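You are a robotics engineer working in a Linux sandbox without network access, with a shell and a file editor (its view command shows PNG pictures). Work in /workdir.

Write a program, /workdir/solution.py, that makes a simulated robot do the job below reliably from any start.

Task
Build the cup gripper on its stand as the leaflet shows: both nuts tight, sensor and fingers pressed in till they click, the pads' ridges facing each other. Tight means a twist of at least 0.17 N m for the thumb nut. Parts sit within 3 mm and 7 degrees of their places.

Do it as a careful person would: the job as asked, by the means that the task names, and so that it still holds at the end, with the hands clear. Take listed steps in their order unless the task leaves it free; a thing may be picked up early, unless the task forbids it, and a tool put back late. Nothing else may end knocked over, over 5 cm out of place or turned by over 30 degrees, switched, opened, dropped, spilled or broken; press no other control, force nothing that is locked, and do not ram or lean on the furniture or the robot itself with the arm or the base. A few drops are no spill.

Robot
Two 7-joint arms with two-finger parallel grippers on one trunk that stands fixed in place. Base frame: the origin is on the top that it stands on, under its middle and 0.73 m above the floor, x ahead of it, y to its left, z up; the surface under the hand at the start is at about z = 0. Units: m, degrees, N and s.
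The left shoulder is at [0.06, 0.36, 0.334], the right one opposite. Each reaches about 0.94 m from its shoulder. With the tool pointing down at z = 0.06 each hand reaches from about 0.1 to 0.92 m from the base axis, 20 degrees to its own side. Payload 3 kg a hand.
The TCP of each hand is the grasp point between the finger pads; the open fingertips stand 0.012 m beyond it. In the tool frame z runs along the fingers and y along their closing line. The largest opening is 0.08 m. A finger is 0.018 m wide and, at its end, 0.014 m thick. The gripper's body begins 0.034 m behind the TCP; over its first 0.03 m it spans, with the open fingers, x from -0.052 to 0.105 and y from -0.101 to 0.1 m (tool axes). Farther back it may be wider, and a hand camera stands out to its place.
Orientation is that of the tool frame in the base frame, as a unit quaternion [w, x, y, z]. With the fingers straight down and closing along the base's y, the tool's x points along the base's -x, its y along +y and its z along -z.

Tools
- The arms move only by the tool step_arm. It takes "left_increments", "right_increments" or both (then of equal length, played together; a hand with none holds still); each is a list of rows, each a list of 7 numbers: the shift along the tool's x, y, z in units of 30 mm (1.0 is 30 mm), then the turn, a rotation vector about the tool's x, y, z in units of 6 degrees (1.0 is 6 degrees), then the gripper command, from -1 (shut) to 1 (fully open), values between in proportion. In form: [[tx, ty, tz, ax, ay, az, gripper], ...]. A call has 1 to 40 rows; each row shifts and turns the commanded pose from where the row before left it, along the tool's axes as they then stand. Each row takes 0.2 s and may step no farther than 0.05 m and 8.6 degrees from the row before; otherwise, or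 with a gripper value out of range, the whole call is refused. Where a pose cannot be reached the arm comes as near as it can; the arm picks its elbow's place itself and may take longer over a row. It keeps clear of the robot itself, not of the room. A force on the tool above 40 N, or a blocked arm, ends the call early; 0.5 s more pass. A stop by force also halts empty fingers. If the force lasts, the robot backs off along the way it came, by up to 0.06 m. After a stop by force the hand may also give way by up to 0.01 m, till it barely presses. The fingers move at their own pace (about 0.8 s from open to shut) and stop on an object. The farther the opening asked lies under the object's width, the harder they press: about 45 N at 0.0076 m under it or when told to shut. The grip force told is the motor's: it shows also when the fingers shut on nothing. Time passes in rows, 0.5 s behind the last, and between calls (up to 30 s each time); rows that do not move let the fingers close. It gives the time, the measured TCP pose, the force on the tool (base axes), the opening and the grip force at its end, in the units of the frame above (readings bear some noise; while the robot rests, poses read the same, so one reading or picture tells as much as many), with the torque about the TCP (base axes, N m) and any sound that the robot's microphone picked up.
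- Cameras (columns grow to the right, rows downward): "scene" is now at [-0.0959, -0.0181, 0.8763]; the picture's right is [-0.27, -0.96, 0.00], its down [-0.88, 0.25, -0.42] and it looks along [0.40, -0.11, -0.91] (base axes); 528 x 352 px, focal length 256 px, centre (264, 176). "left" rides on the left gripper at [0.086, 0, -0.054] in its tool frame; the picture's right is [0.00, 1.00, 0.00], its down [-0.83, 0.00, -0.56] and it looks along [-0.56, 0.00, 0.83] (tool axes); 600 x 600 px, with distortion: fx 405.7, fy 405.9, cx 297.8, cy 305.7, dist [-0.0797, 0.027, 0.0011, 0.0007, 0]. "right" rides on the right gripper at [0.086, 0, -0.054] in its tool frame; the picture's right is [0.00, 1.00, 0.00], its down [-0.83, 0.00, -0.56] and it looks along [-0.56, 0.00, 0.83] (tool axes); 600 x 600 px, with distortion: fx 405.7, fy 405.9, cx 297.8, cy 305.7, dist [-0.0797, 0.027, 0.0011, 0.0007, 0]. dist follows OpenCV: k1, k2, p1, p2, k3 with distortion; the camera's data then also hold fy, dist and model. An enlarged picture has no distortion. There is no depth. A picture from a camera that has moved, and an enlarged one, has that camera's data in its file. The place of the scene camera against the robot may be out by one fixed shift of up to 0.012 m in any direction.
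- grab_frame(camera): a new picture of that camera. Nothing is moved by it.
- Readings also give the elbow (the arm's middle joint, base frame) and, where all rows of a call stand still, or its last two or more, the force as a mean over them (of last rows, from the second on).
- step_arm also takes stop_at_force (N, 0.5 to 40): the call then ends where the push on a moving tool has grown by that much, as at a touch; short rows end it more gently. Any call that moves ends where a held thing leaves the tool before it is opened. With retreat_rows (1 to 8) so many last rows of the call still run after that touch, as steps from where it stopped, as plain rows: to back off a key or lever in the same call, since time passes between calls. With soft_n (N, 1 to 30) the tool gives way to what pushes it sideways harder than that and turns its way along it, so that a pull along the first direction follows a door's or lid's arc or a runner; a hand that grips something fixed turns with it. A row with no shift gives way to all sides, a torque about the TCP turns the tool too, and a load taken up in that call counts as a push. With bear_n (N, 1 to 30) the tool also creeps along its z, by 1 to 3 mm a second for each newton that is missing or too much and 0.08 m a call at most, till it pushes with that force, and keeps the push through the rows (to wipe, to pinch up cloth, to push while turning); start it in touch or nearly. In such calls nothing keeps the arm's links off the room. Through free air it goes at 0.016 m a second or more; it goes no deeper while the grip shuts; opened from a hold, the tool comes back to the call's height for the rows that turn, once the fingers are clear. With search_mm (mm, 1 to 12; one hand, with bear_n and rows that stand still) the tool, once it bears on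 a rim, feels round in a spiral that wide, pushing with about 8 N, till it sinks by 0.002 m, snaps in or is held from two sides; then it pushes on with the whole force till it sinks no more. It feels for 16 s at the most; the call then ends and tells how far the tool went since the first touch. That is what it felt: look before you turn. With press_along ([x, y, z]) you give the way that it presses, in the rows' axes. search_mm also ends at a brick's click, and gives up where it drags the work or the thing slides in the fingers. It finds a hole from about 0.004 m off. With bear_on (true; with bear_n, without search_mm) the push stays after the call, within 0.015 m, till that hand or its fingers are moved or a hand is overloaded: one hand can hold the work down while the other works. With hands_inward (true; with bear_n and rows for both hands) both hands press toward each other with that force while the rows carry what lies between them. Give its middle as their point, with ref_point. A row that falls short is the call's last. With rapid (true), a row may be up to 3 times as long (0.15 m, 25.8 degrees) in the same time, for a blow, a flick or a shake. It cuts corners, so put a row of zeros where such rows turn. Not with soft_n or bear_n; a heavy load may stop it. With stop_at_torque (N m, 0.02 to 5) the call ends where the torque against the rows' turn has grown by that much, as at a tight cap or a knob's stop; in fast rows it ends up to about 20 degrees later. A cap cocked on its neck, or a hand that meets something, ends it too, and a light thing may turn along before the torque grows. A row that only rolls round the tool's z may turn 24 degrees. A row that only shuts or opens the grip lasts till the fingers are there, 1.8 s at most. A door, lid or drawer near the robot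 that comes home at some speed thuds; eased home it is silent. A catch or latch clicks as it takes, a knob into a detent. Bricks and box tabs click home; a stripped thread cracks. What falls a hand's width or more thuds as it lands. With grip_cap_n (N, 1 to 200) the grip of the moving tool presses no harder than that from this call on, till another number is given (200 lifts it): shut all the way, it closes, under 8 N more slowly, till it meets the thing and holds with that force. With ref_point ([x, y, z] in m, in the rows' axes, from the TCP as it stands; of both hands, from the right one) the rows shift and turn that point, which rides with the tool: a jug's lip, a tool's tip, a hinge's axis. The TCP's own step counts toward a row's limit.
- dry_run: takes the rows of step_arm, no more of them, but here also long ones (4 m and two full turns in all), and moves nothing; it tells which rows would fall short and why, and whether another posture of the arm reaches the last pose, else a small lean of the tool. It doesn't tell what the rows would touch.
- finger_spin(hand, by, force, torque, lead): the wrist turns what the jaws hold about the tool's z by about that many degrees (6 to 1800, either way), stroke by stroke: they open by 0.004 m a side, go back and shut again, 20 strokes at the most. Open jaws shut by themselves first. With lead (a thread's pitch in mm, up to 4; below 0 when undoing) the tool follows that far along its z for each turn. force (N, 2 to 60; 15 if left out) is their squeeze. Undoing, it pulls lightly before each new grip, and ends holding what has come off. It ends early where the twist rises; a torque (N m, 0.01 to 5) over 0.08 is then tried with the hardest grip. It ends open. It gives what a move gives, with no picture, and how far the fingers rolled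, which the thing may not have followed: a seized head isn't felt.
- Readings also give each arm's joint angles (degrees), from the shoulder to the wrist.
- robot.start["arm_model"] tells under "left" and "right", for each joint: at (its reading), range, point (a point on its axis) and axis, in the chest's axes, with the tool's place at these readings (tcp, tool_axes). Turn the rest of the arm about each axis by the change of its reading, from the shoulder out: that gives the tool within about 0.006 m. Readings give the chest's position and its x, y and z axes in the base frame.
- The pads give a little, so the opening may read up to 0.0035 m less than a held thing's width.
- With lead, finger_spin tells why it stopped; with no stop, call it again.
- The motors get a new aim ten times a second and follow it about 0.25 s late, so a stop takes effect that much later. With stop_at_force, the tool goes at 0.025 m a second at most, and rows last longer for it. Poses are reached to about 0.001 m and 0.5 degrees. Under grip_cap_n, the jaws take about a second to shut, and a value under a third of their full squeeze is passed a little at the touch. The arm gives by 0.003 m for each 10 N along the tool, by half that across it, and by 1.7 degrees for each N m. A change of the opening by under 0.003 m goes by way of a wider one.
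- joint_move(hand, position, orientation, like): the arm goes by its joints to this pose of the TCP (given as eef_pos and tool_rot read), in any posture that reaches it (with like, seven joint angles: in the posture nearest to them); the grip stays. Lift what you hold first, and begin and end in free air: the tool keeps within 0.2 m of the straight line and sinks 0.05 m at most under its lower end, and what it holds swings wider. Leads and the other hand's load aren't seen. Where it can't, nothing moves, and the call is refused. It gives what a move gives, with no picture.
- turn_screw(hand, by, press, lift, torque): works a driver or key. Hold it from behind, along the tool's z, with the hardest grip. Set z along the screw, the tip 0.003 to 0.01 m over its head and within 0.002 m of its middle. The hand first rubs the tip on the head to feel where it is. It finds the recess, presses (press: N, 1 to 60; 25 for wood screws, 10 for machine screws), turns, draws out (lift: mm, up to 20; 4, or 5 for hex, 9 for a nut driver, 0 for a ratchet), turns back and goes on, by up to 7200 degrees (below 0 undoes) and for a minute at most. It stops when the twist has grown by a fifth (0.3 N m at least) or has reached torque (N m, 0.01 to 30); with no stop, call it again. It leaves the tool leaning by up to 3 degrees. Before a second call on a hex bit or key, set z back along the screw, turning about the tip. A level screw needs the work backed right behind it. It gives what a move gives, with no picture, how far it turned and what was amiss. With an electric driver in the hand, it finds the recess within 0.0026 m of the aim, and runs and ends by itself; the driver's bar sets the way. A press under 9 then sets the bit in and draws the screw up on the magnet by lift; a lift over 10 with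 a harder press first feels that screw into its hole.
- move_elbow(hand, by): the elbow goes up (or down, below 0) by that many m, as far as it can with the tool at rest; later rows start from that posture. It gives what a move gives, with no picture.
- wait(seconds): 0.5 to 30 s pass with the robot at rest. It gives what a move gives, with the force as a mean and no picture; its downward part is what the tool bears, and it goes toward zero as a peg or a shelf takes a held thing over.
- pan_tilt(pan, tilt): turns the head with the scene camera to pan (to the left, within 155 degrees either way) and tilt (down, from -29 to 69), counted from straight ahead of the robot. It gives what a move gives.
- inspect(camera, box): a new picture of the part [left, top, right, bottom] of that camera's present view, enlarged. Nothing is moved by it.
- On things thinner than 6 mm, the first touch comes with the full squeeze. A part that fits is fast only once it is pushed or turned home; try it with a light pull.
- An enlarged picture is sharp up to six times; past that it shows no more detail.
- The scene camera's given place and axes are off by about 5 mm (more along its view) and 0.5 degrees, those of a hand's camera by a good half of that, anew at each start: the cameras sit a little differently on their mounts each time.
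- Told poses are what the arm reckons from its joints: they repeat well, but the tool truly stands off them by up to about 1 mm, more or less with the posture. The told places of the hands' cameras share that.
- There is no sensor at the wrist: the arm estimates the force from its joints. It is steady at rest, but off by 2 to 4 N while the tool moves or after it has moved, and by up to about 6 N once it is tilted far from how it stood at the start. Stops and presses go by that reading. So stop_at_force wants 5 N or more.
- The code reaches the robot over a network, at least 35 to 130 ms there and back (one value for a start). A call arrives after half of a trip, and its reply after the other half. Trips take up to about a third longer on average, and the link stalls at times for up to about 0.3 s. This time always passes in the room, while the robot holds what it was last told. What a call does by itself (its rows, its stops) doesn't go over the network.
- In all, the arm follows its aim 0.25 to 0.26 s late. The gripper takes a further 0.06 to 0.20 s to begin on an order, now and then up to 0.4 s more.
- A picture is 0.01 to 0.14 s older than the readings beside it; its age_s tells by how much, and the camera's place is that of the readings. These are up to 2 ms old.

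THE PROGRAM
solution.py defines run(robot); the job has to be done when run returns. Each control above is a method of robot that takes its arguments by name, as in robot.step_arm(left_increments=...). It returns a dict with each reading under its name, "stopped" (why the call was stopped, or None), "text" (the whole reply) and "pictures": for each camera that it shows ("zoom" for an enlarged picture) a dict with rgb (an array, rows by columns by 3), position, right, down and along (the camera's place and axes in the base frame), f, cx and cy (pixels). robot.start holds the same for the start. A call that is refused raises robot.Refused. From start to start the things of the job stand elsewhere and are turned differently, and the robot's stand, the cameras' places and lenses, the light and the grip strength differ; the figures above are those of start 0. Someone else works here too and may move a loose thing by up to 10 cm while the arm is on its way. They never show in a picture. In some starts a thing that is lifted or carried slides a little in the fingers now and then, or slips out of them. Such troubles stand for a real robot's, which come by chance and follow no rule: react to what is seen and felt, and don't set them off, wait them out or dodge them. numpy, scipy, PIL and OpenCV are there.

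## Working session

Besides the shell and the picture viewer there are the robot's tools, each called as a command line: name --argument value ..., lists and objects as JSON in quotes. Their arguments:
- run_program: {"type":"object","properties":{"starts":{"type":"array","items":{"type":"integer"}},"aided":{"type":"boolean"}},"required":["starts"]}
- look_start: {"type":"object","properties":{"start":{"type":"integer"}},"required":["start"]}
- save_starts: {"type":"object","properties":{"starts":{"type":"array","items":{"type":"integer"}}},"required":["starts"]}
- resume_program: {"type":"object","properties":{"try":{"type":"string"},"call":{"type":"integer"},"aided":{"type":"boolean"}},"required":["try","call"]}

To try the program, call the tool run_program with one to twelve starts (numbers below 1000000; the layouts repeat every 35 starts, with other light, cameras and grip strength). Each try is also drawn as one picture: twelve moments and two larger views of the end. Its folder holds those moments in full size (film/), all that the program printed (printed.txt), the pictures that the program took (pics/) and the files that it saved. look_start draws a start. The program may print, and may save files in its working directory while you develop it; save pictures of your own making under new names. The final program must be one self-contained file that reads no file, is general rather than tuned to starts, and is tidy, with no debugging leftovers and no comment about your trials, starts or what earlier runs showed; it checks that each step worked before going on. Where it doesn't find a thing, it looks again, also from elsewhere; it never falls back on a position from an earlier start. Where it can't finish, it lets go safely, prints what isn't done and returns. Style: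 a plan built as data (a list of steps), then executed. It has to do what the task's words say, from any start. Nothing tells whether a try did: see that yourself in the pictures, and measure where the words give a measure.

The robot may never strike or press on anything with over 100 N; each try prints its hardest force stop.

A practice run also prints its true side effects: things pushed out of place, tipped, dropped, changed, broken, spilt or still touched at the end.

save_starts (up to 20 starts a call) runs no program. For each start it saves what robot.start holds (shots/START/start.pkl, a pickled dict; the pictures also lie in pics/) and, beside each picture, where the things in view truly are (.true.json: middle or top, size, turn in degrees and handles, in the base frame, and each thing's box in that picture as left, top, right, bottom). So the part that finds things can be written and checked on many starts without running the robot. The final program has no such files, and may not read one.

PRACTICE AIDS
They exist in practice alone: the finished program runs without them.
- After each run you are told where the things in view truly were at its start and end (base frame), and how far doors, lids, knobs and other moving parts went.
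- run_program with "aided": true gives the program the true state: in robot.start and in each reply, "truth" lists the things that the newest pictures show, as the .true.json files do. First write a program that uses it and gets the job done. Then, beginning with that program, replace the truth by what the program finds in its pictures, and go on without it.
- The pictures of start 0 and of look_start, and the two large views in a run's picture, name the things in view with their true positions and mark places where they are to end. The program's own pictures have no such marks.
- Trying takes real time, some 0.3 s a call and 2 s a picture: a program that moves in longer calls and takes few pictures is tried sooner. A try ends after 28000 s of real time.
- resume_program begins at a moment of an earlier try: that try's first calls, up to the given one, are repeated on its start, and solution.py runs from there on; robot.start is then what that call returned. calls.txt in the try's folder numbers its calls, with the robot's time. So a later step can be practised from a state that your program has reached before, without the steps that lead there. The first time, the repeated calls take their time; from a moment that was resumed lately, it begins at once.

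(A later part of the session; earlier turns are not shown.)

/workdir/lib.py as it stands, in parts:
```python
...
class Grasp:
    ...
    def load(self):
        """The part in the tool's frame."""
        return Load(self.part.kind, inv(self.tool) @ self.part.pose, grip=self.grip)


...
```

```bash
cd /workdir && cat src/75_builder.py src/80_plan.py
```

```text
# ---------------------------------------------------------------- building

ATTEMPTS = 10
TIGHT = 0.17
STROKE = 55.0
RUN_DOWN = 14
NUT_OPENING = 28.0
STAND_DOUBT = (0.6, 0.6, 0.25, 0.08, 0.08, 0.2)
NUDGES = [(0, 0), (0.9, 0), (-0.9, 0), (0, 0.9), (0, -0.9)]


class Builder(Surveyor):
    """Takes parts from the table and fits them."""

    def __init__(self, robot):
        super().__init__(robot)
        self.failures, self.intent = [], None

    # ---- choosing

    def options(self, parts, tilts, skews=(0,), more=()):
        found = [grasp for part in parts
                 for grasp in grasps(part, {arm: self.table.obstacles(arm, part, more) for arm in self.arms}, tilts, skews)]
        return [grasp for grasp in found
                if not any(arm is grasp.arm and near(tool, grasp.tool, 15, 10) for arm, tool in self.failures)]

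    def detour(self, grasp):
        """What it costs to get the hand there, and to give up the grasp that it has come for."""
        turn = norm(offset(grasp.arm.aim, grasp.tool)[3:])
        return 20 * (grasp.arm is not self.active) + 50 * (not self.is_intended(grasp)) + turn / 30

    def is_intended(self, grasp):
        return self.intent is not None and grasp.arm is self.intent.arm and near(grasp.tool, self.intent.tool, 12, 10)

    def direct_grasp(self, parts, step, seats, tiers=TILTS):
        """The best grasp with which one of the parts can go straight to a seat; or None."""
        obstacles = {arm: self.table.obstacles(arm, parts[0] if len(parts) == 1 else None) for arm in self.arms}
        for tilts in tiers:
            rated = [(grasp.cost + fitting.cost + self.detour(grasp), grasp) for grasp in self.options(parts, tilts)
                     for fitting in [best_fitting(grasp.arm, grasp.load, step, seats, self.table.stand, obstacles[grasp.arm])]
                     if fitting]
            if rated:
                return min(rated, key=lambda pair: pair[0])[1]
        return None

    def any_grasp(self, parts):
        for skews, tilts in itertools.product(SKEWS, TILTS):
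            found = self.options(parts, tilts, skews)
            if found:
                return min(found, key=lambda grasp: grasp.cost + self.detour(grasp))
        return None

    def candidates(self, kind, count):
        """The likeliest things of that kind. Looks for them again where none is known."""
        for lookouts, arm in itertools.product((LOOKOUTS, MORE_LOOKOUTS), self.arms):
            if not self.table.of_kind(kind):
                self.sweep(arm, lookouts)
        if not self.table.of_kind(kind):
            raise Setback(f"no {kind} is to be seen")
        return self.table.of_kind(kind)[:count]

    # ---- picking

    def pick(self, choose):
        """Takes a part with the grasp that `choose` gives, which is asked again after each look. Gives the arm."""
        self.intent = None
        grasp = choose()
        for _ in range(5):
            if grasp is None:
                break
            arm, self.intent = grasp.arm, grasp
            trace("grasp", arm.name, listing([grasp.part]), describe(grasp.tool), grasp.skew, grasp.opening, round(grasp.cost))  # dev
            try:
                self.travel(arm, backed(grasp.tool, STAND_OFF), grasp.opening)
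                self.look_round(arm)
                grasp = choose()
                if grasp and self.is_intended(grasp):
                    self.take(grasp)
                    return arm
            except Setback:
                self.failures.append((arm, self.intent.tool))
                raise
        raise Setback("no way to take the part was found")

    def take(self, grasp):
        arm, part, table = grasp.arm, grasp.part, self.table
        period, in_hand = LOOKS[part.kind].period, inv(part.pose) @ grasp.tool
        spread = (4, 4, 1, 0, 0, 6 if period else 0) if part.pose[2, 2] > 0.9 else (4, 4, 4, 4, 4, 0)
        others = [thing.solid for thing in table.loose
                  if thing is not part and thing.score > 0.35 and gap(thing.pose, part.pose) < 150]
        first = arm.look(part.corners, 12), table.screens(arm) + others
        seen = pin_down(first[0], part.kind, part.pose, period, first[1], 4, (-4, -2, 0, 2, 4) if period else (0,))
        show("first", first[0], [seen], first[1])  # dev
        if seen.score < LIKELY:
            table.loose.remove(part)
            raise Setback(f"the {part.kind} is not where it seemed")
        part.pose, arm.opening = fit([first], part.shape, seen.pose, spread), grasp.opening
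        tool = part.pose @ in_hand
        if not (arm.move(backed(tool, 50)) and arm.move(backed(tool, 6), stop_at_force=12)
                and arm.move(tool, stride=2, stop_at_force=10)):
            raise Setback(f"the fingers met something on the way to the {part.kind}")
        second = arm.look(part.corners), table.screens(arm) + others
        pose = fit([first, second], part.shape, part.pose, spread)
        show("second", second[0], [Thing(part.kind, pose)], second[1])  # dev
        if edge_score(second[0], part.shape, pose, second[1]) < 0.25:
            raise Setback(f"the {part.kind} is not between the fingers")
        arm.set_opening(0)
        table.loose.remove(part)
        view, screens = arm.look(part.corners, 8), table.screens(arm) + others
        yaws = np.arange(-4 - max(-grasp.skew, 0), 4.1 + max(grasp.skew, 0), 2) if period else (0,)
        guesses = search(view, part.shape, [turned(pose, part.shape, yaw) for yaw in yaws], FLAT, 2 + abs(grasp.skew) / 5, 0.5, screens)
        held = fit([(view, screens)], part.shape, guesses[0][1] if guesses else pose, np.minimum(spread, (2, 2, 0.1, 9, 9, 3)))
        show("held", view, [Thing(part.kind, held)], screens)  # dev
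        arm.load = Load(part.kind, inv(arm.pose) @ held, edge_score(view, part.shape, held, screens), grasp.grip)
        arm.load.bias = inv(arm.load.pose) @ self.sight_load(arm, view, others)[0]
        trace("  took", round(seen.score, 2), "12", offset(part.pose, pose)[[0, 1, 2, 5]], "shut", offset(pose, held)[[0, 1, 5]], "w", round(arm.width, 1),  # dev
              "held", offset(inv(in_hand), arm.load.pose), "bias", offset(np.eye(4), arm.load.bias), round(arm.load.score, 2))  # dev
        if not self.still_holds(arm):
            raise Setback(f"the fingers missed the {part.kind}")
        path = way_out(arm.aim, part.kind)
        if not (arm.move(path[0], stride=5) and arm.move(path[-1], stride=20)):
            raise Setback(f"the {part.kind} did not come up")

    @staticmethod
    def still_holds(arm):
        return arm.width > arm.load.grip.width - 5

    @staticmethod
    def sight_load(arm, view, screens=()):
        """The pose in the tool's frame at which the picture shows the load, and how well."""
        load, screens = arm.load, arm.screens()[:1] + list(screens)
        shape = Group([(load.shape, load.pose @ load.bias)])
        pose = fit([(view, screens)], shape, arm.pose, (1, 0.4, 1, 0.7, 2, 0.7), (1, 0.7, 0.5, 0.35, 0.35))
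        if edge_score(view, shape, pose, screens) < 0.85 * load.score:
            poses = [arm.pose @ twist((0, 0, 0, 0, pitch, 0)) for pitch in np.arange(-30, 30.1, 2.5)]
            guesses = [fit([(view, screens)], shape, guess, (3, 0.4, 3, 0.7, 5, 0.7))
                       for _, guess in search(view, shape, poses, arm.pose[:3, ::2].T[:2], 9, 0.75, screens)]
            pose = max([pose] + guesses, key=lambda guess: edge_score(view, shape, guess, screens))
        return inv(arm.pose) @ pose @ load.pose @ load.bias, edge_score(view, shape, pose, screens)

    def check_load(self, arm, view=None):
        """Looks whether the part is still in the jaws, and where it has slid to."""
        load = arm.load
        if not self.still_holds(arm):
            raise Setback(f"the {load.kind} slipped out")
        view = view or arm.look(load.seen_from(arm.pose).corners, 10)
        seen, score = self.sight_load(arm, view)
        trace("  load", offset(np.eye(4), seen @ inv(load.bias) @ inv(load.pose)), round(score, 2))  # dev
        if score > 0.5 * load.score:
            load.pose = seen @ inv(load.bias)
        show("load", view, [load.seen_from(arm.pose)], arm.screens()[:1])  # dev

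    # ---- putting down

    def free_place(self, arm, step=None, seats=()):
        """A pose on the table at which the arm can leave its load: if a step is given, one from which it can be fitted."""
        load, table = arm.load, self.table
        obstacles = table.obstacles(arm)
        space = cKDTree(obstacles.points[:, :2]).query(PLACES)[0] - load.shape.radius
        costs = norm(PLACES - arm.aim[:2, 3], axis=1) - 5 * np.minimum(space, 70)
        rest = resting(load.shape, arm.aim @ load.pose)
        for i in np.argsort(costs):
            if space[i] < 15 - load.shape.radius / 3 or norm(PLACES[i] - table.stand[:2, 3]) < 200:
                continue
            for yaw in sorted(range(-150, 181, 30), key=abs):
                part = Thing(load.kind, level(*PLACES[i], 0, yaw) @ rest, 1.0)
                tool = part.pose @ inv(load.pose)
                if (strain(arm, obstacles, tool, backed(tool, STAND_OFF + 10)) < 30
                        and obstacles.room(part.solid) >= PLENTY
                        and all(obstacles.hand_room(backed(tool, way), load.grip.width + 14) > 5 for way in (0, 35, 70))
                        and (step is None or self.direct_grasp([part], step, seats, [(0,)]))):
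                    return part
        return None

    def put_down(self, arm, step=None, seats=()):
        """Leaves the load at a free place on the table."""
        self.check_load(arm)
        for _ in range(3):
            part = self.free_place(arm, step, seats) or self.free_place(arm)
            if part is None:
                break
            trace("  put", listing([part]))  # dev
            self.travel(arm, way_out(part.pose @ inv(arm.load.pose), None)[-1])
            self.look_round(arm)
            self.check_load(arm)
            tool = part.pose @ inv(arm.load.pose)
            if self.table.obstacles(arm).hand_room(tool, arm.load.grip.width + 10, arm.load) > 1:
                if arm.move(*way_out(tool, None)[:0:-1], stride=20) and arm.move(lifted(tool, 6), stop_at_force=12):
                    arm.move(lifted(tool, -0.5), stride=1, stop_at_force=6)
                if abs(arm.pose[2, 3] - tool[2, 3]) < 3:
                    self.let_go(arm, 10)
                    self.table.loose.append(part)
                    return
        raise Setback(f"no place was found for the {arm.load.kind}")

    @staticmethod
    def let_go(arm, slack=RELEASE):
        arm.set_opening(arm.load.grip.width + slack)
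        arm.load = None
        arm.move(backed(arm.aim, 15), stride=4)
        arm.move(backed(arm.aim, 50), stride=20)

    # ---- fitting

    def aim_at(self, arm, step, seat):
        """Brings the load over the seat. Gives the seat's pose as the camera shows it from there."""
        table = self.table
        above = lifted(table.stand @ seat, step.entry + 30) @ inv(arm.load.pose)
        asides = [frame(way * table.stand[:3, 1]) @ above for way in (-step.aside, step.aside, 0)]
        self.travel(arm, min(asides, key=lambda pose: strain(arm, table.obstacles(arm), pose) + 99 * (pose is asides[2])))
        self.check_load(arm)
        whole = Group([thing.solid for thing in table.built])
        views = [(arm.look(apply(table.stand, whole.corners)), arm.screens())]
        table.stand = fit(views, whole, arm.stand, STAND_DOUBT)
        show("aside", views[0][0], table.assembly, views[0][1])  # dev
        hover = lifted(table.stand @ seat, step.entry + 5) @ inv(arm.load.pose)
        if not (arm.move(lifted(hover, 25), lifted(hover, 10)) and arm.move(hover, stride=4, stop_at_force=12)):
            raise Setback(f"the {step.kind} met something above its seat")
        corners = np.vstack([apply(table.stand @ seat, arm.load.shape.corners), arm.load.seen_from(arm.pose).corners])
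        view = arm.look(corners, 12)
        self.check_load(arm, view)
        views.append((view, arm.screens()))
        table.stand = fit(views, whole, arm.stand, STAND_DOUBT)
        base = min((thing for thing in table.built if thing.kind == step.onto), key=lambda thing: gap(thing.pose, seat))
        others = [thing.seen_from(table.stand).solid for thing in table.built if thing is not base]
        pose = fit([(view, screens + others) for view, screens in views], base.shape, table.stand @ base.pose,
                   (0.7, 0.7, 0, 0, 0, 0.7), (0.7, 0.5, 0.35, 0.35))
        trace("  aim stand", describe(table.stand, 2), "base", offset(table.stand @ base.pose, pose)[[0, 1, 5]])  # dev
        show("hover", view, [Thing(base.kind, pose)], views[1][1] + others)  # dev
        return pose @ inv(base.seat) @ seat

    def lower(self, arm, step, seat, drop):
        """Lowers the load into the seat, till it is `drop` above it. Tells whether it got there."""
        tool = seat @ inv(arm.load.pose)
        if not arm.settle(lifted(tool, step.entry + 2)):
            return False
        aim = lifted(arm.aim, -step.entry - 2)
        if arm.move(lifted(aim, max(step.entry - 5, drop + 0.3)), stride=1.5, stop_at_force=14):
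            trace("  entered", arm.pose[:3, 3] - tool[:3, 3], arm.force)  # dev
            if step.entry - 5 > drop:
                arm.move(lifted(aim, drop + 0.3), stride=4 if step.entry > 25 else 1.5, stop_at_force=14)
        trace("  lowered", arm.pose[:3, 3] - tool[:3, 3], arm.force)  # dev
        if arm.pose[2, 3] - tool[2, 3] > max(step.entry - 3, drop + step.snap + 1.8):
            arm.bear_down(10, search_mm=3)
            trace("  searched", arm.pose[:3, 3] - tool[:3, 3], arm.force)  # dev
        return arm.pose[2, 3] - tool[2, 3] < drop + step.snap + 1.8

    def fit_load(self, arm, step, seats):
        """Fits the load and lets go of it. Gives its seat, or None where it cannot be fitted as it is held."""
        for nudge in NUDGES:
            fitting = best_fitting(arm, arm.load, step, seats, self.table.stand, self.table.obstacles(arm))
            if fitting is None:
                return None
            trace("  fitting", describe(fitting.seat), fitting.drop, round(fitting.cost))  # dev
            seat = frame((*self.table.stand[:2, :2] @ nudge, 0)) @ self.aim_at(arm, step, fitting.seat)
            if self.lower(arm, step, seat, fitting.drop):
                checkpoint(self, "lowered", locals())  # dev
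                if step.fasten:
                    step.fasten(self, arm, step, seat)
                self.let_go(arm)
                return fitting.seat
            fail_fast("not lowered")  # dev
            arm.move(lifted(seat, step.entry + 15) @ inv(arm.load.pose), stride=5)
        return None

    # ---- fastening

    def stroke(self, arm, centre, readings=1):
        """Grips the nut anew and turns it clockwise. Gives the twists that were read on the way."""
        done = (arm.set_opening(NUT_OPENING) and arm.roll(centre, -STROKE) and arm.set_opening(0)
                and arm.width > NUT_OPENING - 9)
        twists = []
        for angle in np.linspace(-STROKE, STROKE, readings + 1)[1:]:
            if not (done and arm.roll(lifted(centre, -1), angle)):
                raise Setback("the nut could not be turned")
            twists.append(arm.torque[2])
        return twists

    def tighten(self, arm, centre):
        """Turns the nut till the fingers slip on it. The twist reads so unsteadily that only a mean of many counts."""
        strokes = []
        for _ in range(12):
            strokes.append(self.stroke(arm, centre, 10))
            trace("  twist", np.round(np.mean(strokes[-1]), 2), np.array(strokes[-1]))  # dev
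            if len(strokes) > 1 and min(np.mean(strokes[-2:]), np.mean(strokes[-2]) + 0.05) > TIGHT:
                return
        raise Setback("the nut does not get tight")

    def screw_down(self, arm, step, seat):
        centre = GRIPS["nut"][0].tool(seat, yaw_of(inv(seat) @ arm.aim @ POINTING_DOWN), 0)
        arm.roll(arm.aim, STROKE)
        for _ in range(RUN_DOWN):
            self.stroke(arm, centre)
        self.tighten(arm, centre)
        arm.set_opening(NUT_OPENING)
        arm.roll(centre, 0)

    def press_home(self, arm, step, seat):
        start, tool = arm.aim, seat @ inv(arm.load.pose)
        for depth in range(1, 12):
            arm.move(lifted(start, -depth))
            trace("  press", depth, (arm.pose[:3, 3] - tool[:3, 3]), arm.force)  # dev
            if arm.force[2] > 30:
                break
        arm.move(lifted(arm.aim, arm.pose[2, 3] - arm.aim[2, 3]), stride=2)

    def verify(self, arm, step, seat):
        """Looks whether the part sits in its seat, and if so counts it as built."""
        table, shape = self.table, SHAPES[step.kind]
        whole = Group([thing.solid for thing in table.built])
        view = arm.look(apply(table.stand @ seat, shape.corners), 35)
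        stand = fit([(view, arm.screens() + [(shape, table.stand @ seat)])], whole, table.stand, (0.7, 0.7, 0.4, 0.1, 0.1, 0.3))
        screens = arm.screens() + [thing.seen_from(stand).solid for thing in table.built]
        pose = fit([(view, screens)], shape, stand @ seat, (1, 1, 1, 0.5, 0.5, 2 if LOOKS[step.kind].period > 90 else 0))
        miss, score = offset(stand @ seat, pose), edge_score(view, shape, pose, screens)
        trace("  seat", miss, round(score, 2), "stand", offset(table.stand, stand))  # dev
        show("seat", view, [Thing(step.kind, pose)], screens)  # dev
        if score < 0.25 or norm(miss[:3]) > 2.5:
            raise Setback(f"the {step.kind} does not show in its seat")
        table.built.append(Built(step.kind, seat @ level(miss[0], miss[1], 0, miss[5]), seat=seat))

    def open_seats(self, step):
        return [seat for seat in step.seats
                if not any(thing.kind == step.kind and gap(thing.seat, seat) < 5 for thing in self.table.built)]

    def recover(self):
        """Brings the working hand into free air, after a setback."""
        arm = self.active
        if arm and arm.load and not self.still_holds(arm):
            arm.load = None
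        if arm and arm.aim[2, 3] < 200:
            arm.move(backed(arm.aim, 40), stride=10, stop_at_force=20)

    def add_part(self, step):
        """Fetches one part of the step and fits it, or else leaves it where it is easier to take."""
        seats = self.open_seats(step)

        def choose():
            parts = self.candidates(step.kind, len(seats))
            return self.direct_grasp(parts, step, seats) or self.any_grasp(parts)

        arm = self.active if self.active and self.active.load else self.pick(choose)
        seat = self.fit_load(arm, step, seats)
        if seat is None:
            self.put_down(arm, step, seats)
        else:
            self.verify(arm, step, seat)

    def carry_out(self, step):
        for _ in range(ATTEMPTS):
            if not self.open_seats(step):
                self.wanted.discard(step.kind)
                return
            checkpoint(self, step.kind)  # dev
            try:
                self.add_part(step)
            except Setback as setback:
                print(f"{step.name}: {setback}")
                fail_fast(setback)  # dev
                self.recover()
        raise Setback("it did not work after many attempts")
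# -------------------------------------------------------------------- plan

@dataclass(frozen=True)
class Step:
    """One picture of the leaflet.

    seats:  where its parts go, in the stand's frame (x along the rods)
    onto:   the part that guides them in
    entry:  how far above its seat a part meets that guide
    drop:   how far it may slide down by itself, where the hand cannot follow
    snap:   the last bit of the way, which takes `fasten`
    lean:   how far from upright the hand may be
    aside:  how far to the side the part is held to look past it
    rolls:  the turns of the hand that must be within reach"""
    name: str
    kind: str
    seats: list
    onto: str
    entry: float
    drop: float = 2
    snap: float = 0
    fasten: object = None
    lean: float = 26
    aside: float = 55
    rolls: tuple = ()


def pair(x, z):
    return [level(-x, 0, z), level(x, 0, z, 180)]


PLAN = [
    Step("adapter disc", "disc", [level(z=28)], "stand", entry=87, drop=50, lean=14),
    Step("light ring", "ring", [level(z=40)], "stand", entry=75, drop=38, lean=14),
    Step("motor block", "motor", [level(z=50)], "stand", entry=65, drop=12),
    Step("rail housing", "rail", [level(z=80)], "stand", entry=35, aside=85),
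    Step("pinion", "pinion", [level(z=88)], "motor", entry=10, drop=8, lean=14),
    Step("toothed slides", "slide", pair(50, 88), "rail", entry=11),
    Step("end stops", "stop", pair(72.5, 88), "rail", entry=11),
    Step("cover plate", "cover", [level(z=99)], "stand", entry=16, aside=75),
    Step("thumb nuts", "nut", pair(ROD, 109), "stand", entry=6, snap=3.6, lean=3,
         fasten=Builder.screw_down, rolls=(-STROKE, STROKE)),
    Step("cup sensor", "sensor", [level(z=100.5)], "cover", entry=8.5, snap=4, lean=50, fasten=Builder.press_home),
    Step("fingers", "finger", pair(50, 94), "slide", entry=16, snap=4, fasten=Builder.press_home),
    Step("cup pads", "pad", pair(50, 135), "finger", entry=31, snap=8, fasten=Builder.press_home),
]


def run(robot):
    builder = Builder(robot)
    builder.survey()
    for step in PLAN:
        builder.carry_out(step)
    builder.park()
```

```bash
cd /workdir && ls; ls runs; ls v; cat gt.py | head -60; cat off.py; cat t_near.py; cat start0/pics/000_scene.true.json 2>/dev/null | head -c 1500
```

```text
build.sh
dev.py
devhook.py
ed.py
gt.py
lib.py
mont.py
off.py
pics
runs
shots
solution.py
src
start0
t_cal.py
t_cal2.py
t_cal3.py
t_cal4.py
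t_col.py
t_det.py
t_det2.py
t_dim.py
t_dim2.py
t_fit.py
t_lay.py
t_lay2.py
t_leaf.py
t_map.py
t_near.py
t_plan.py
t_reach.py
t_scene.py
t_tr.py
v
x.py
x1.py
003_start0
004_start0
005_start0
006_start0
006_start20
007_start0
008_start0
008_start1
008_start10
008_start11
008_start2
008_start3
008_start4
008_start5
008_start6
008_start7
008_start8
008_start9
009_start12
009_start13
009_start14
009_start15
009_start16
009_start17
009_start18
009_start19
009_start20
009_start21
009_start22
009_start23
010_start24
010_start25
010_start26
010_start27
010_start28
010_start29
010_start30
010_start31
010_start32
010_start33
010_start34
011_start0
011_start35
011_start70
012_start0
013_start0
014_start0
015_start0
016_start0
017_start0
018_start0
019_start0
020_start0
021_start0
022_start0
023_start0
024_start0
a.png
a0.png
a1.png
b.png
cal_fit.pkl
col.pkl
det0.pkl
det1.pkl
det34.pkl
lay0.png
lay1.png
lay2.png
layouts.pkl
r0.txt
r1.txt
stands.pkl
# ground truth of the 35 layouts as (kind, x, y, z, yaw, tilt)
import pickle,glob,json,numpy as np
NAMES={'adapter disc':'disc','light ring':'ring','motor block':'motor','rail housing':'rail','cover plate':'cover','toothed slide':'slide','end stop':'stop','cup pad':'pad','thumb nut':'nut','gripper finger':'finger','cup sensor':'sensor','pinion':'pinion','parts holder':'holder','leaflet':'leaflet','notebook':'notebook'}
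def conv(t):
    k=NAMES[t['name']]; x,y,z=1000*np.array(t['centre']); yaw=t['yaw']; c,s=np.cos(np.radians(yaw)),np.sin(np.radians(yaw))
    if k=='slide': x,y,yaw=x+34*c,y+34*s,yaw+180
    if k=='pad': x,y,yaw=x+3.3*c,y+3.3*s,yaw+180
    return (k,x,y,1000*t['foot_top_z'][0],yaw,t['tilt'])
def survey(s): return pickle.load(open(glob.glob('/workdir/runs/0[01][089]_start%d/survey.pkl'%s)[0],'rb'))
def layout(s):
    T=list(survey(s)[1])
    for f in glob.glob('/workdir/shots/%d/pics/*.true.json'%s): T+=json.load(open(f))['things']
    out=[]
    for t in map(conv,T):
        if not any(o[0]==t[0] and np.hypot(o[1]-t[1],o[2]-t[2])<8 for o in out): out.append(t)
    return out
if __name__=='__main__':
    L={s:layout(s) for s in range(35)}; pickle.dump(L,open('v/layouts.pkl','wb'))
    for t in L[0]: print(t[0],np.round(t[1:]))
    print([(s,len(L[s])) for s in L if len(L[s])!=20])
# offline access to a checkpoint: b=state(run,call)
import os,types,pickle
os.chdir('/tmp'); src=open('/workdir/lib.py').read()+open('/workdir/devhook.py').read(); exec(src); os.chdir('/workdir')
def state(run_,call):
    DEV['resume']=(run_,call); return restore(types.SimpleNamespace(start=None,Refused=ValueError))
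def shot(path):
    p,pose,things,sc=pickle.load(open(path,'rb')); p['rgb']=cv2.imdecode(p['jpg'],1)
    return View(p,pose),[Thing(k,P) for k,P in things],[(SHAPES[k] if k in SHAPES else TRUNK['left'] if k=='trunk' else jaws(round(-k)),P) for k,P in sc]
from off import *
b=state('024_start0',1044); arm=b.arms[1]; C=arm.chain
print(C.range.T); print(C.forward(arm.joints)[1].round(), arm.pose[:3,3])
rng=np.random.default_rng(0)
for r in (120,140,170):
  for dyaw in (0,30,60,90,180):
    row=[]
    for tilt in (0,24,36,45,55,65,-24,-45):
        P=level(*C.base,0,-84)@hand_pose(r,0,28,dyaw,tilt); sols=[]
        for k in range(14):
            j=C.converge(P,rng.uniform(*C.range.T),0)
            if j is not None: sols.append(j)
        if sols:
            j=min(sols,key=lambda j:abs(j[2])); row.append('t%d:%d %s'%(tilt,len(sols),j.round().astype(int).tolist()))
    print(r,dyaw,*row)
```

View /workdir/start0/pics/000_scene.png

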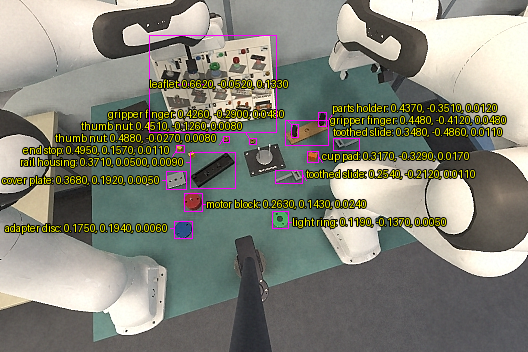

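```bash
cd /workdir && grep -v '  # o' runs/024_start0/log.txt | cut -c1-190 | head -150
```

```text
   0 == checkpoint sensor call 856
   0 grasp right sensor(239,-468,0|0.75) [241 -469 34 yaw -30 tilt 36] 0 28.0 48
1055    # err left 882 [-0.8  -1.43  4.8 ] [-0.1  1.8  1.2]
1058    # err right 372 [-1.09  1.21  1.32] [-0.7  1.4 -1. ]
1064    # err right 20 [-1.    0.59  0.05] [-0.6  0.1 -1.3]
1067    # err right 44 [-0.3   0.16  0.05] [-1.5  1.  -2. ]
1068    # err right 6 [0.15 0.49 0.4 ] [-0.8  0.9 -0.6]
1070    # err right 0 [0.09 0.2  0.24] [-0.7  1.1 -0.5]
1071   took 0.88 12 [-0.23 -0.18 -0.08 -0.  ] shut [ 0.46  0.81 -0.  ] w 12.4 held [ 0.05  0.21 -0.47 -0.04  0.04  0.25] bias [-0.08  0.03  0.06  0.09  0.19  0.  ] 0.87
1072    # err right 6 [ 0.29  0.2  -0.16] [-0.3  0.5 -1.6]
1073    # err right 70 [-0.84  0.27  0.21] [-0.9 -0.2 -1.4]
1073   fitting [  0.   0. 100.  30.] 0.0 36
1079    # err right 377 [ 1.3  -0.32  1.38] [ 0.3 -0.1  0.3]
1080   load [-0.01 -0.01 -0.1   0.03  0.26  0.02] 0.85
1081    # err right 57 [ 0.51 -0.    0.63] [-0.8 -0.3  0.5]
1082    # err right 10 [ 0.91  0.1  -0.07] [-0.9 -0.5 -1.2]
1083   load [-0.02  0.07 -0.1   0.07  0.21  0.06] 0.78
1083   aim stand [ 360.57 -149.27   -0.15   90.1 ] base [-0.04  0.05 -0.17]
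1084    # err right 3 [ 0.54 -0.59  0.37] [-0.3 -0.3 -0.8]
1084    miss [ 0.54 -0.59  0.37]
1085    # err right 0 [ 0.44 -0.49  0.47] [-0.4 -0.3 -0.7]
1087    # err right 7 [ 0.14 -0.39  0.07] [-1.  -0.6 -0.5]
1087   entered [ 0.14 -0.39  3.57] [-1.  -0.6 -0.5]
1088    EXTRA step_arm {'heard': 'snap'}
1088    # err right 3 [-0.46 -0.59  0.07] [-3.5 -1.2  1.5]
1088   lowered [-0.46 -0.59  0.37] [-3.5 -1.2  1.5]
1089 == checkpoint lowered call 887
1090    # err right 1 [-0.46 -0.59  1.07] [-5.5 -3.7  4.6]
1090   press 1 [-0.46 -0.59  0.37] [-5.5 -3.7  4.6]
1091    # err right 1 [-0.46 -0.59  2.07] [-6.4 -4.5  9.1]
1091   press 2 [-0.46 -0.59  0.37] [-6.4 -4.5  9.1]
1091    # err right 1 [-0.36 -0.49  3.07] [-6.9 -5.4 12.1]
1091   press 3 [-0.36 -0.49  0.37] [-6.9 -5.4 12.1]
1092    # err right 1 [-0.36 -0.49  4.07] [-7.8 -6.3 15.4]
1092   press 4 [-0.36 -0.49  0.37] [-7.8 -6.3 15.4]
1093    # err right 1 [-0.36 -0.49  5.07] [-8.2 -7.1 18.6]
1093   press 5 [-0.36 -0.49  0.37] [-8.2 -7.1 18.6]
1094    # err right 1 [-0.36 -0.49  6.07] [-9.  -8.1 22.2]
1094   press 6 [-0.36 -0.49  0.37] [-9.  -8.1 22.2]
1094    # err right 1 [-0.36 -0.39  7.07] [-9.9 -9.  25.5]
1094   press 7 [-0.36 -0.39  0.37] [-9.9 -9.  25.5]
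1095    # err right 1 [-0.36 -0.39  8.07] [-10.3 -10.   28.9]
1095   press 8 [-0.36 -0.39  0.37] [-10.3 -10.   28.9]
1096    # err right 1 [-0.36 -0.39  9.07] [-10.9 -10.8  32.2]
1096   press 9 [-0.36 -0.39  0.37] [-10.9 -10.8  32.2]
1097    # err right 9 [-0.46 -0.59 -0.  ] [-4.4 -3.3  1.8]
1099    # err right 0 [-0.56 -0.69 -0.  ] [-0.9 -0.2  0.1]
1100    # err right 15 [-0.    0.6   0.89] [-0.4  0.4 -0.4]
1101    # err right 50 [0.14 0.23 0.32] [ 0.5  0.  -0.6]
1102   seat [-0.12 -0.03  0.07 -0.   -0.    0.  ] 0.61 stand [ 0.13  0.31 -0.04 -0.   -0.02 -0.2 ]
1102 == checkpoint finger call 902
1102 grasp right finger(448,-412,99|0.48) [448 -412 59 yaw 99 tilt 0] 0 36.0 7
1106    # err right 320 [-1.06 -0.91 -0.09] [-0.2  1.1 -0.4]
1110    # err right 21 [-0.46  0.13  0.07] [-0.8  0.7 -0.9]
1112    # err right 44 [-0.26  0.53 -0.33] [-0.4  0.6 -0.6]
1114    # err right 6 [-0.06 -0.27  0.17] [-0.2  1.5 -0.2]
1116    # err right 0 [-0.04 -0.16 -0.4 ] [ 0.2  1.7 -1.1]
1117   took 0.44 12 [ 0.23  0.01 -0.38  0.06] shut [ 0.72  0.03 -0.08] w 21.2 held [ 0.96  0.1  -0.15  0.19  0.31  0.14] bias [-0.06 -0.   -0.04 -0.01  0.13  0.  ] 0.71
1118    # err right 22 [-0.24 -0.36 -0.5 ] [ 1.5  0.1 -2. ]
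1120    # err right 70 [-0.84 -0.66 -0.2 ] [ 0.8  1.4 -1. ]
1120   fitting [50.  0. 94. -0.] 0.0 4
1123    # err right 315 [1.75 0.75 0.92] [ 0.1  0.1 -0.6]
1124   load [-0.31  0.   -0.04 -0.03 -0.6   0.02] 0.74
1125    # err right 58 [ 0.53  0.56 -0.35] [-0.3  1.1  0.2]
1126    # err right 10 [ 0.83 -0.04 -0.25] [-0.2  0.2 -0.9]
1127   load [-0.05  0.02  0.02  0.04 -0.01 -0.03] 0.65
1127   aim stand [ 360.27 -149.09   -0.15   90.15] base [ 0.13 -0.07  0.21]
1129    # err right 3 [-0.21 -0.44 -0.18] [-0.6  0.3 -1.2]
1129    miss [-0.21 -0.44 -0.18]
1130    # err right 7 [ 0.29 -0.24  0.02] [ 0.2  0.9 -0.2]
1130   entered [ 0.29 -0.24 11.02] [ 0.2  0.9 -0.2]
1132    EXTRA step_arm {'heard': 'snap'}
1132    # err right 11 [-0.11  0.06  0.82] [-1.6  0.1  1.8]
1132   lowered [-0.11  0.06  1.12] [-1.6  0.1  1.8]
1133 == checkpoint lowered call 930
1134    # err right 1 [-0.06  0.03  1.49] [-1.5  0.3  1.6]
1134   press 1 [-0.11  0.06  1.12] [-1.5  0.3  1.6]
1135    # err right 1 [-0.06  0.13  2.49] [-1.9 -0.9  5. ]
1135   press 2 [-0.11  0.16  1.12] [-1.9 -0.9  5. ]
1135    # err right 1 [0.04 0.23 3.49] [-2.6 -1.7  8.1]
1135   press 3 [-0.01  0.26  1.12] [-2.6 -1.7  8.1]
1136    # err right 1 [0.04 0.23 4.39] [-3.7  0.2 10.6]
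1136   press 4 [-0.01  0.26  1.02] [-3.7  0.2 10.6]
1137    # err right 1 [0.04 0.23 5.39] [-4.6 -0.4 13.4]
1137   press 5 [-0.01  0.26  1.02] [-4.6 -0.4 13.4]
1138    # err right 1 [0.14 0.23 6.39] [-5.5 -1.1 16.3]
1138   press 6 [0.09 0.26 1.02] [-5.5 -1.1 16.3]
1138    # err right 1 [0.14 0.33 7.39] [-6.5 -1.9 19.2]
1138   press 7 [0.09 0.36 1.02] [-6.5 -1.9 19.2]
1139    # err right 1 [0.14 0.33 8.39] [-7.3 -2.9 21.8]
1139   press 8 [0.09 0.36 1.02] [-7.3 -2.9 21.8]
1140    # err right 1 [0.14 0.43 9.39] [-8.3 -3.5 24.7]
1140   press 9 [0.09 0.46 1.02] [-8.3 -3.5 24.7]
1141    # err right 1 [ 0.24  0.53 10.39] [-9.2 -4.7 27.2]
1141   press 10 [0.19 0.56 1.02] [-9.2 -4.7 27.2]
1141    # err right 1 [ 0.14  0.73 11.39] [-9.9 -5.4 30.2]
1141   press 11 [0.09 0.76 1.02] [-9.9 -5.4 30.2]
1143    # err right 11 [ 0.04 -0.37  0.2 ] [-0.7  1.3  0.1]
1144    # err right 0 [ 0.02 -0.22  0.12] [ 0.   0.7 -0.5]
1146    # err right 15 [ 0.59 -0.3  -0.08] [ 1.   0.9 -1.3]
1147    # err right 50 [-0.03 -0.44  0.25] [-0.2  1.  -0.9]
1148   seat [-0.49 -0.1   0.36  0.07 -0.12 -0.48] 0.73 stand [-0.12 -0.17  0.02 -0.01 -0.01 -0.01]
1148 == checkpoint finger call 947
1148 grasp right finger(426,-289,99|0.46) [426 -289 60 yaw 99 tilt 0] 0 36.0 11
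1151    # err right 214 [-0.9   0.01 -0.11] [ 0.4  0.2 -0.6]
1154    # err right 20 [-0.    0.21 -0.31] [ 0.1 -0.1  0.1]
1156    # err right 44 [-0.5   0.41 -0.41] [1.  0.6 0.2]
1157    # err right 6 [-0.4   0.01 -0.01] [1.  0.  0.1]
1159    # err right 0 [-0.14  0.11  0.09] [ 0.7 -0.1 -0.2]
1160   took 0.73 12 [ 0.26  0.07 -0.41 -0.23] shut [-0.03  0.24 -0.05] w 21.2 held [-0.    0.1  -0.51  0.09  0.07 -0.09] bias [ 0.21  0.02 -0.14  0.02 -0.01 -0.01] 0.69
1162    # err right 22 [ 0.26 -0.49  0.39] [ 1.2  1.6 -0.4]
1163    # err right 70 [-0.04  0.11 -0.01] [ 0.1  0.6 -1.8]
1163   fitting [-50.   0.  94.   0.] 0.0 13
1165    # err right 98 [0.43 0.41 1.18] [ 0.5 -1.1 -0.3]
1166   load [-0.55 -0.01  0.02 -0.01 -0.52  0.03] 0.8
1167    # err right 57 [-0.03  0.34 -0.31] [ 0.3  0.3 -1. ]
1168    # err right 10 [ 0.07  0.24 -0.11] [ 0.   0.1 -3. ]
1169   load [-0.21 -0.    0.13 -0.01  0.16  0.02] 0.77
1169   aim stand [ 360.6  -148.75   -0.19   90.  ] base [ 0.36 -0.28  0.13]
1170    # err right 3 [0.26 0.07 0.34] [ 0.4  0.4 -2. ]
1170    miss [0.26 0.07 0.34]
1172    # err right 7 [0.06 0.27 0.24] [ 0.4  0.5 -0.5]
1172   entered [ 0.06  0.27 11.24] [ 0.4  0.5 -0.5]
1174    EXTRA step_arm {'heard': 'snap'}
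1174    # err right 11 [0.16 0.17 1.14] [-0.7 -0.8  2.9]
1174   lowered [0.16 0.17 1.44] [-0.7 -0.8  2.9]
1175 == checkpoint lowered call 975
1176    # err right 1 [0.1  0.1  1.58] [-2.  -1.   5.9]
1176   press 1 [0.16 0.17 1.34] [-2.  -1.   5.9]
1177    # err right 1 [0.1  0.1  2.58] [-3.1 -1.7  9.6]
1177   press 2 [0.16 0.17 1.34] [-3.1 -1.7  9.6]
1177    # err right 1 [0.2  0.1  3.58] [-4.2 -2.3 12. ]
1177   press 3 [0.26 0.17 1.34] [-4.2 -2.3 12. ]
1178    # err right 1 [0.2  0.1  4.58] [-3.7 -2.  11.9]
1178   press 4 [0.26 0.17 1.34] [-3.7 -2.  11.9]
1179    # err right 1 [0.3  0.2  5.58] [-4.5 -2.6 15.1]
1179   press 5 [0.36 0.27 1.34] [-4.5 -2.6 15.1]
1180    # err right 1 [0.4  0.2  6.58] [-5.4 -3.3 18.2]
1180   press 6 [0.46 0.27 1.34] [-5.4 -3.3 18.2]
1180    # err right 1 [0.5  0.2  7.58] [-6.2 -3.6 20.9]
1180   press 7 [0.56 0.27 1.34] [-6.2 -3.6 20.9]
1181    # err right 1 [0.6  0.3  8.58] [-7.3 -4.1 23.5]
1181   press 8 [0.66 0.37 1.34] [-7.3 -4.1 23.5]
1182    # err right 1 [0.6  0.3  9.58] [-8.4 -4.6 26.4]
1182   press 9 [0.66 0.37 1.34] [-8.4 -4.6 26.4]
1183    # err right 1 [ 0.6   0.3  10.48] [-9.1 -5.2 29.1]
1183   press 10 [0.66 0.37 1.24] [-9.1 -5.2 29.1]
1183    # err right 1 [ 0.6   0.4  11.48] [-10.   -5.7  31.8]
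1183   press 11 [0.66 0.47 1.24] [-10.   -5.7  31.8]
1185    # err right 11 [0.3 0.5 0.2] [-0.6  1.   0. ]
```

```bash
cd /workdir && grep -v '  # ' runs/024_start0/log.txt | cut -c1-190 | sed -n '/checkpoint pad/,$p' | head -50; ls runs/024_start0 | head -60; cat runs/024_start0/printed.txt | tail -5
```

```text
1190 == checkpoint pad call 992
1190 grasp right pad(314,-326,-33|0.73) [315 -328 26 yaw -63 tilt 45] -30 60.18802153517006 85
1202 grasp left pad(314,-326,-33|0.85) [315 -327 24 yaw -33 tilt 12] 0 45.0 21
1231   took 0.95 12 [ 0.08 -0.04 -0.03  0.18] shut [ 1.19  1.04 -0.21] w 30.8 held [ 1.26 -0.29 -0.35 -0.18 -0.17 -0.02] bias [ 0.1   0.1  -0.33  0.08  0.35  0.  ] 0.74
1233   fitting [ 50.   0. 135. 180.] 0.0 12
1237   load [-0.32  0.07  0.14 -0.13  0.36  0.07] 0.75
1241   load [-0.33  0.06  0.27  0.01  0.6  -0.  ] 0.77
1241   aim stand [ 359.84 -149.44   -0.08   90.23] base [-0.28  0.07 -0.  ]
1242    miss [-0.2   0.22 -0.02]
1243   entered [-0.3  -0.08 25.48] [0.4 1.8 1.4]
1245   lowered [-0.1  -0.78  2.38] [-0.7  2.5  7. ]
1246 == checkpoint lowered call 1027
1247   press 1 [-0.   -0.88  2.28] [-1.8  1.3  8.7]
1248   press 2 [ 0.1  -0.98  2.28] [-2.6  2.1 12. ]
1249   press 3 [ 0.2  -1.08  2.28] [-3.1  2.9 14.4]
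1249   press 4 [ 0.1  -1.18  2.28] [-1.1  4.2 16.5]
1250   press 5 [ 0.4  -1.18  2.08] [-2.8  4.6 17.6]
1251   press 6 [ 0.4  -1.38  2.08] [-1.9  5.5 19.6]
1252   press 7 [ 0.4  -1.38  2.08] [-2.2  3.7 21.6]
1252   press 8 [ 0.4  -1.48  2.08] [-2.2  4.6 23.6]
1253   press 9 [ 0.5  -1.58  1.98] [-2.5  5.3 25.6]
1254   press 10 [ 0.6  -1.58  1.98] [-2.8  6.5 27.5]
1254    stop left time: 1254.9
left_eef_pos: [0.3604, -0.1007, 0.1619]
left_tool_rot: [-0.067, 0.703, 0.704, 0.071]
left_contact [  0.81   0.61 -12.76  -0.24   0.02  -0.24]
1254   press 11 [ 0.6  -1.68  1.98] [-2.9  7.4 30.3]
1258    stop left time: 1258.9
left_eef_pos: [0.3593, -0.1023, 0.1634]
left_tool_rot: [-0.067, 0.703, 0.704, 0.071]
left_contact [-1.28 -1.09 13.21  0.   -0.    0.  ]
1261   seat [ 0.37  0.28  1.12  0.03 -0.01 -0.04] 0.82 stand [-0.25 -0.13 -0.07 -0.01 -0.01 -0.04]
1261 == checkpoint pad call 1044
1261 SETBACK no way to take the part was found
1261 end 1044
calls.txt
film
film.png
log.txt
o001_round_.jpg
o001_round_.pkl
o002_first_sensor.jpg
o002_first_sensor.pkl
o003_second_sensor.jpg
o003_second_sensor.pkl
o004_held_sensor.jpg
o004_held_sensor.pkl
o005_load_sensor.jpg
o005_load_sensor.pkl
o006_aside_.jpg
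o006_aside_.pkl
o007_load_sensor.jpg
o007_load_sensor.pkl
o008_hover_cover.jpg
o008_hover_cover.pkl
o009_seat_sensor.jpg
o009_seat_sensor.pkl
o010_round_.jpg
o010_round_.pkl
o011_first_finger.jpg
o011_first_finger.pkl
o012_second_finger.jpg
o012_second_finger.pkl
o013_held_finger.jpg
o013_held_finger.pkl
o014_load_finger.jpg
o014_load_finger.pkl
o015_aside_.jpg
o015_aside_.pkl
o016_load_finger.jpg
o016_load_finger.pkl
o017_hover_slide.jpg
o017_hover_slide.pkl
o018_seat_finger.jpg
o018_seat_finger.pkl
o019_round_.jpg
o019_round_.pkl
o020_first_finger.jpg
o020_first_finger.pkl
o021_second_finger.jpg
o021_second_finger.pkl
o022_held_finger.jpg
o022_held_finger.pkl
o023_load_finger.jpg
o023_load_finger.pkl
o024_aside_.jpg
o024_aside_.pkl
o025_load_finger.jpg
o025_load_finger.pkl
o026_hover_slide.jpg
o026_hover_slide.pkl
o027_seat_finger.jpg
o027_seat_finger.pkl
o028_round_.jpg
o028_round_.pkl
cup pads: no way to take the part was found
```

View /workdir/v/lay0.png

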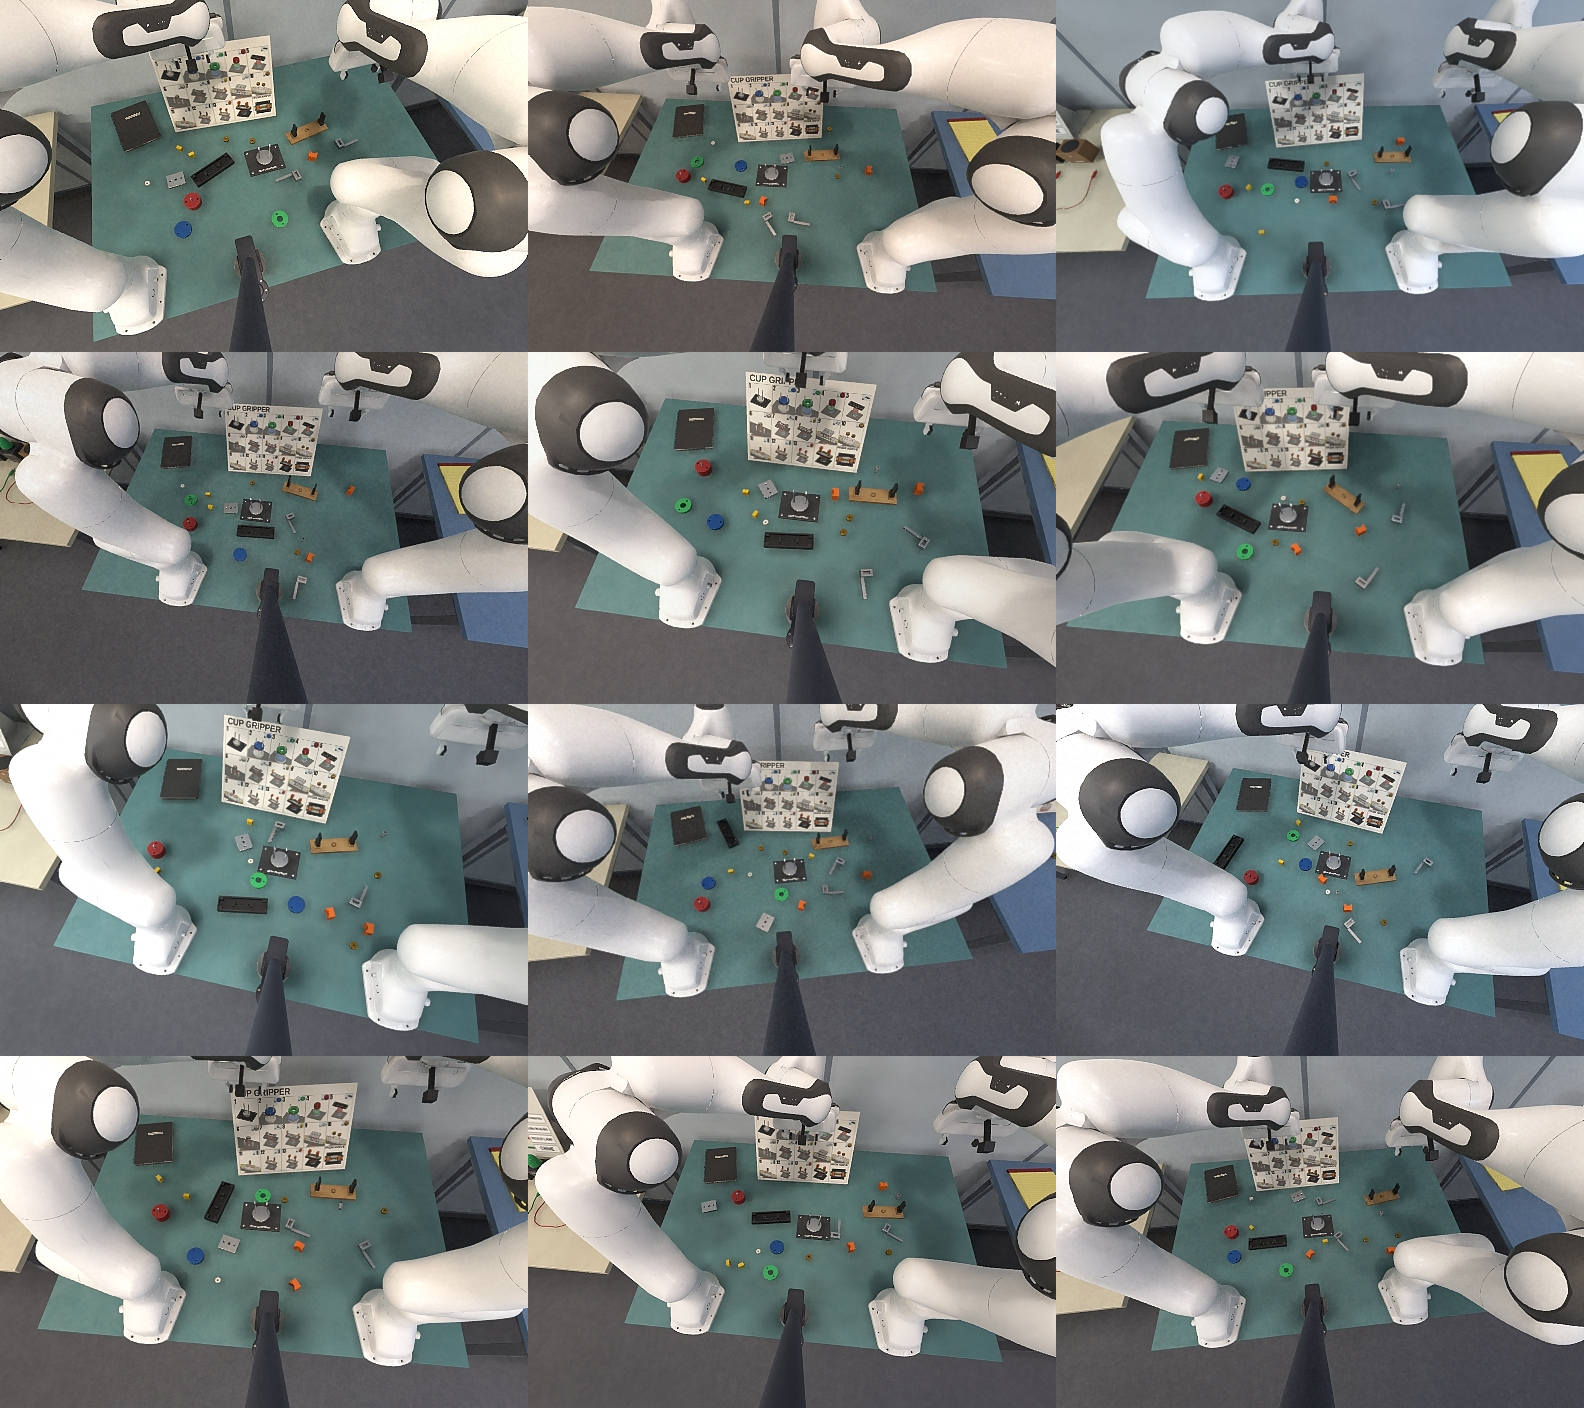

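```bash
cd /workdir
cat > /tmp/a.py <<'E'
import pickle,numpy as np
L=pickle.load(open('/workdir/v/layouts.pkl','rb')); S=pickle.load(open('/workdir/v/stands.pkl','rb'))
print(type(S), S[0] if isinstance(S,(dict,list)) else None)
for s in L:
    out=[]
    for k,x,y,z,yaw,tilt in L[s]:
        for by in (360,-360):
            r=np.hypot(x-60,y-by); b=np.degrees(np.arctan2(y-by,x-60))*np.sign(by)
            if r<235 and b>-10: out.append('%s r%d b%d'%(k,r,b))
        if abs(tilt)>5 or (z>3 and k!='finger'): out.append('%s z%d tilt%d'%(k,z,tilt))
    print(s,len(L[s]),out)
E
python3 /tmp/a.py; cat t_plan.py | head -60
```

```text
<class 'dict'> [[ 2.42580944e-03 -9.99997058e-01  2.34421255e-11  3.61091045e+02]
 [ 9.99997058e-01  2.42580944e-03 -5.54573616e-10 -1.48618193e+02]
 [ 5.54515118e-10  2.47873464e-11  1.00000000e+00  4.59039814e-01]
 [ 0.00000000e+00  0.00000000e+00  0.00000000e+00  1.00000000e+00]]
0 19 ['sensor r209 b31']
1 19 []
2 20 []
3 20 ['motor r190 b6']
4 18 ['disc r201 b-7', 'slide r211 b4']
5 16 []
6 18 ['stop r200 b30']
7 20 []
8 20 ['motor r158 b4']
9 18 ['sensor z-1 tilt90']
10 20 ['nut r213 b-1']
11 20 ['pad r142 b-3', 'nut r216 b11']
12 20 ['sensor z8 tilt0']
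13 19 []
14 17 []
15 18 []
16 20 []
17 20 ['sensor z10 tilt0']
18 20 ['sensor z-1 tilt90']
19 20 ['ring r135 b35']
20 20 ['sensor z-3 tilt90', 'pad r181 b27']
21 20 ['motor r214 b-5']
22 16 []
23 19 []
24 19 ['ring r213 b43']
25 17 ['stop r192 b1']
26 20 ['pad r140 b-3', 'pinion r200 b16']
27 18 ['ring r216 b13']
28 18 []
29 17 []
30 19 []
31 19 []
32 20 ['ring r147 b3']
33 16 ['motor r157 b2']
34 20 ['motor r167 b-5']
from dev import *
from lib import *
import pickle,sys,time,types
LAY=pickle.load(open('v/layouts.pkl','rb')); ST=pickle.load(open('v/stands.pkl','rb'))
ORDER='disc ring motor rail pinion slide stop cover nut sensor finger pad holder notebook leaflet'.split()
rb=types.SimpleNamespace(start=pickle.load(open('shots/0/start.pkl','rb'))); arms=[Arm(rb,n) for n in('left','right')]
LEAF=frame(axes=np.array([[0,0,1.],[1,0,0],[0,1,0]]))
def pose(t): return level(t[1],t[2],t[3],t[4])@(LEAF if t[0]=='leaflet' else np.eye(4))
for s in range(int(sys.argv[1]),35,2):
    out=[]; t0=time.time(); TH=[Thing(t[0],pose(t)) for t in LAY[s] if not t[5]]
    for t in TH:
        if t.kind not in GRIPS: continue
        k=ORDER.index(t.kind); res=[]
        for late in (1,0):
            loose=[o for o in TH if o is not t and (ORDER.index(o.kind)>=k or not late) and not (t.kind=='finger' and o.kind=='holder')]
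            fixed=[Thing('stand',ST[s])]+[Thing(n,ST[s]@level(z=z)) for n,z in (('motor',50),('rail',80)) if late and k>ORDER.index(n)]
            ob={a:Obstacles(a,loose,fixed) for a in arms}
            g=next((( tilt,min(G,key=lambda g:g.cost)) for tilt in TILTS for G in [list(grasps(arms,t,ob,tilt))] if G),None)
            if g: break
        if not g or not late or g[0] not in (0,12,24): out.append('%s(%d,%d)%s'%(t.kind,*t.pose[:2,3],'NONE' if not g else '%s%d%s'%('' if late else 'early',g[0],g[1].arm.name[0])))
    print(s,' '.join(out),round(time.time()-t0),flush=True)
```

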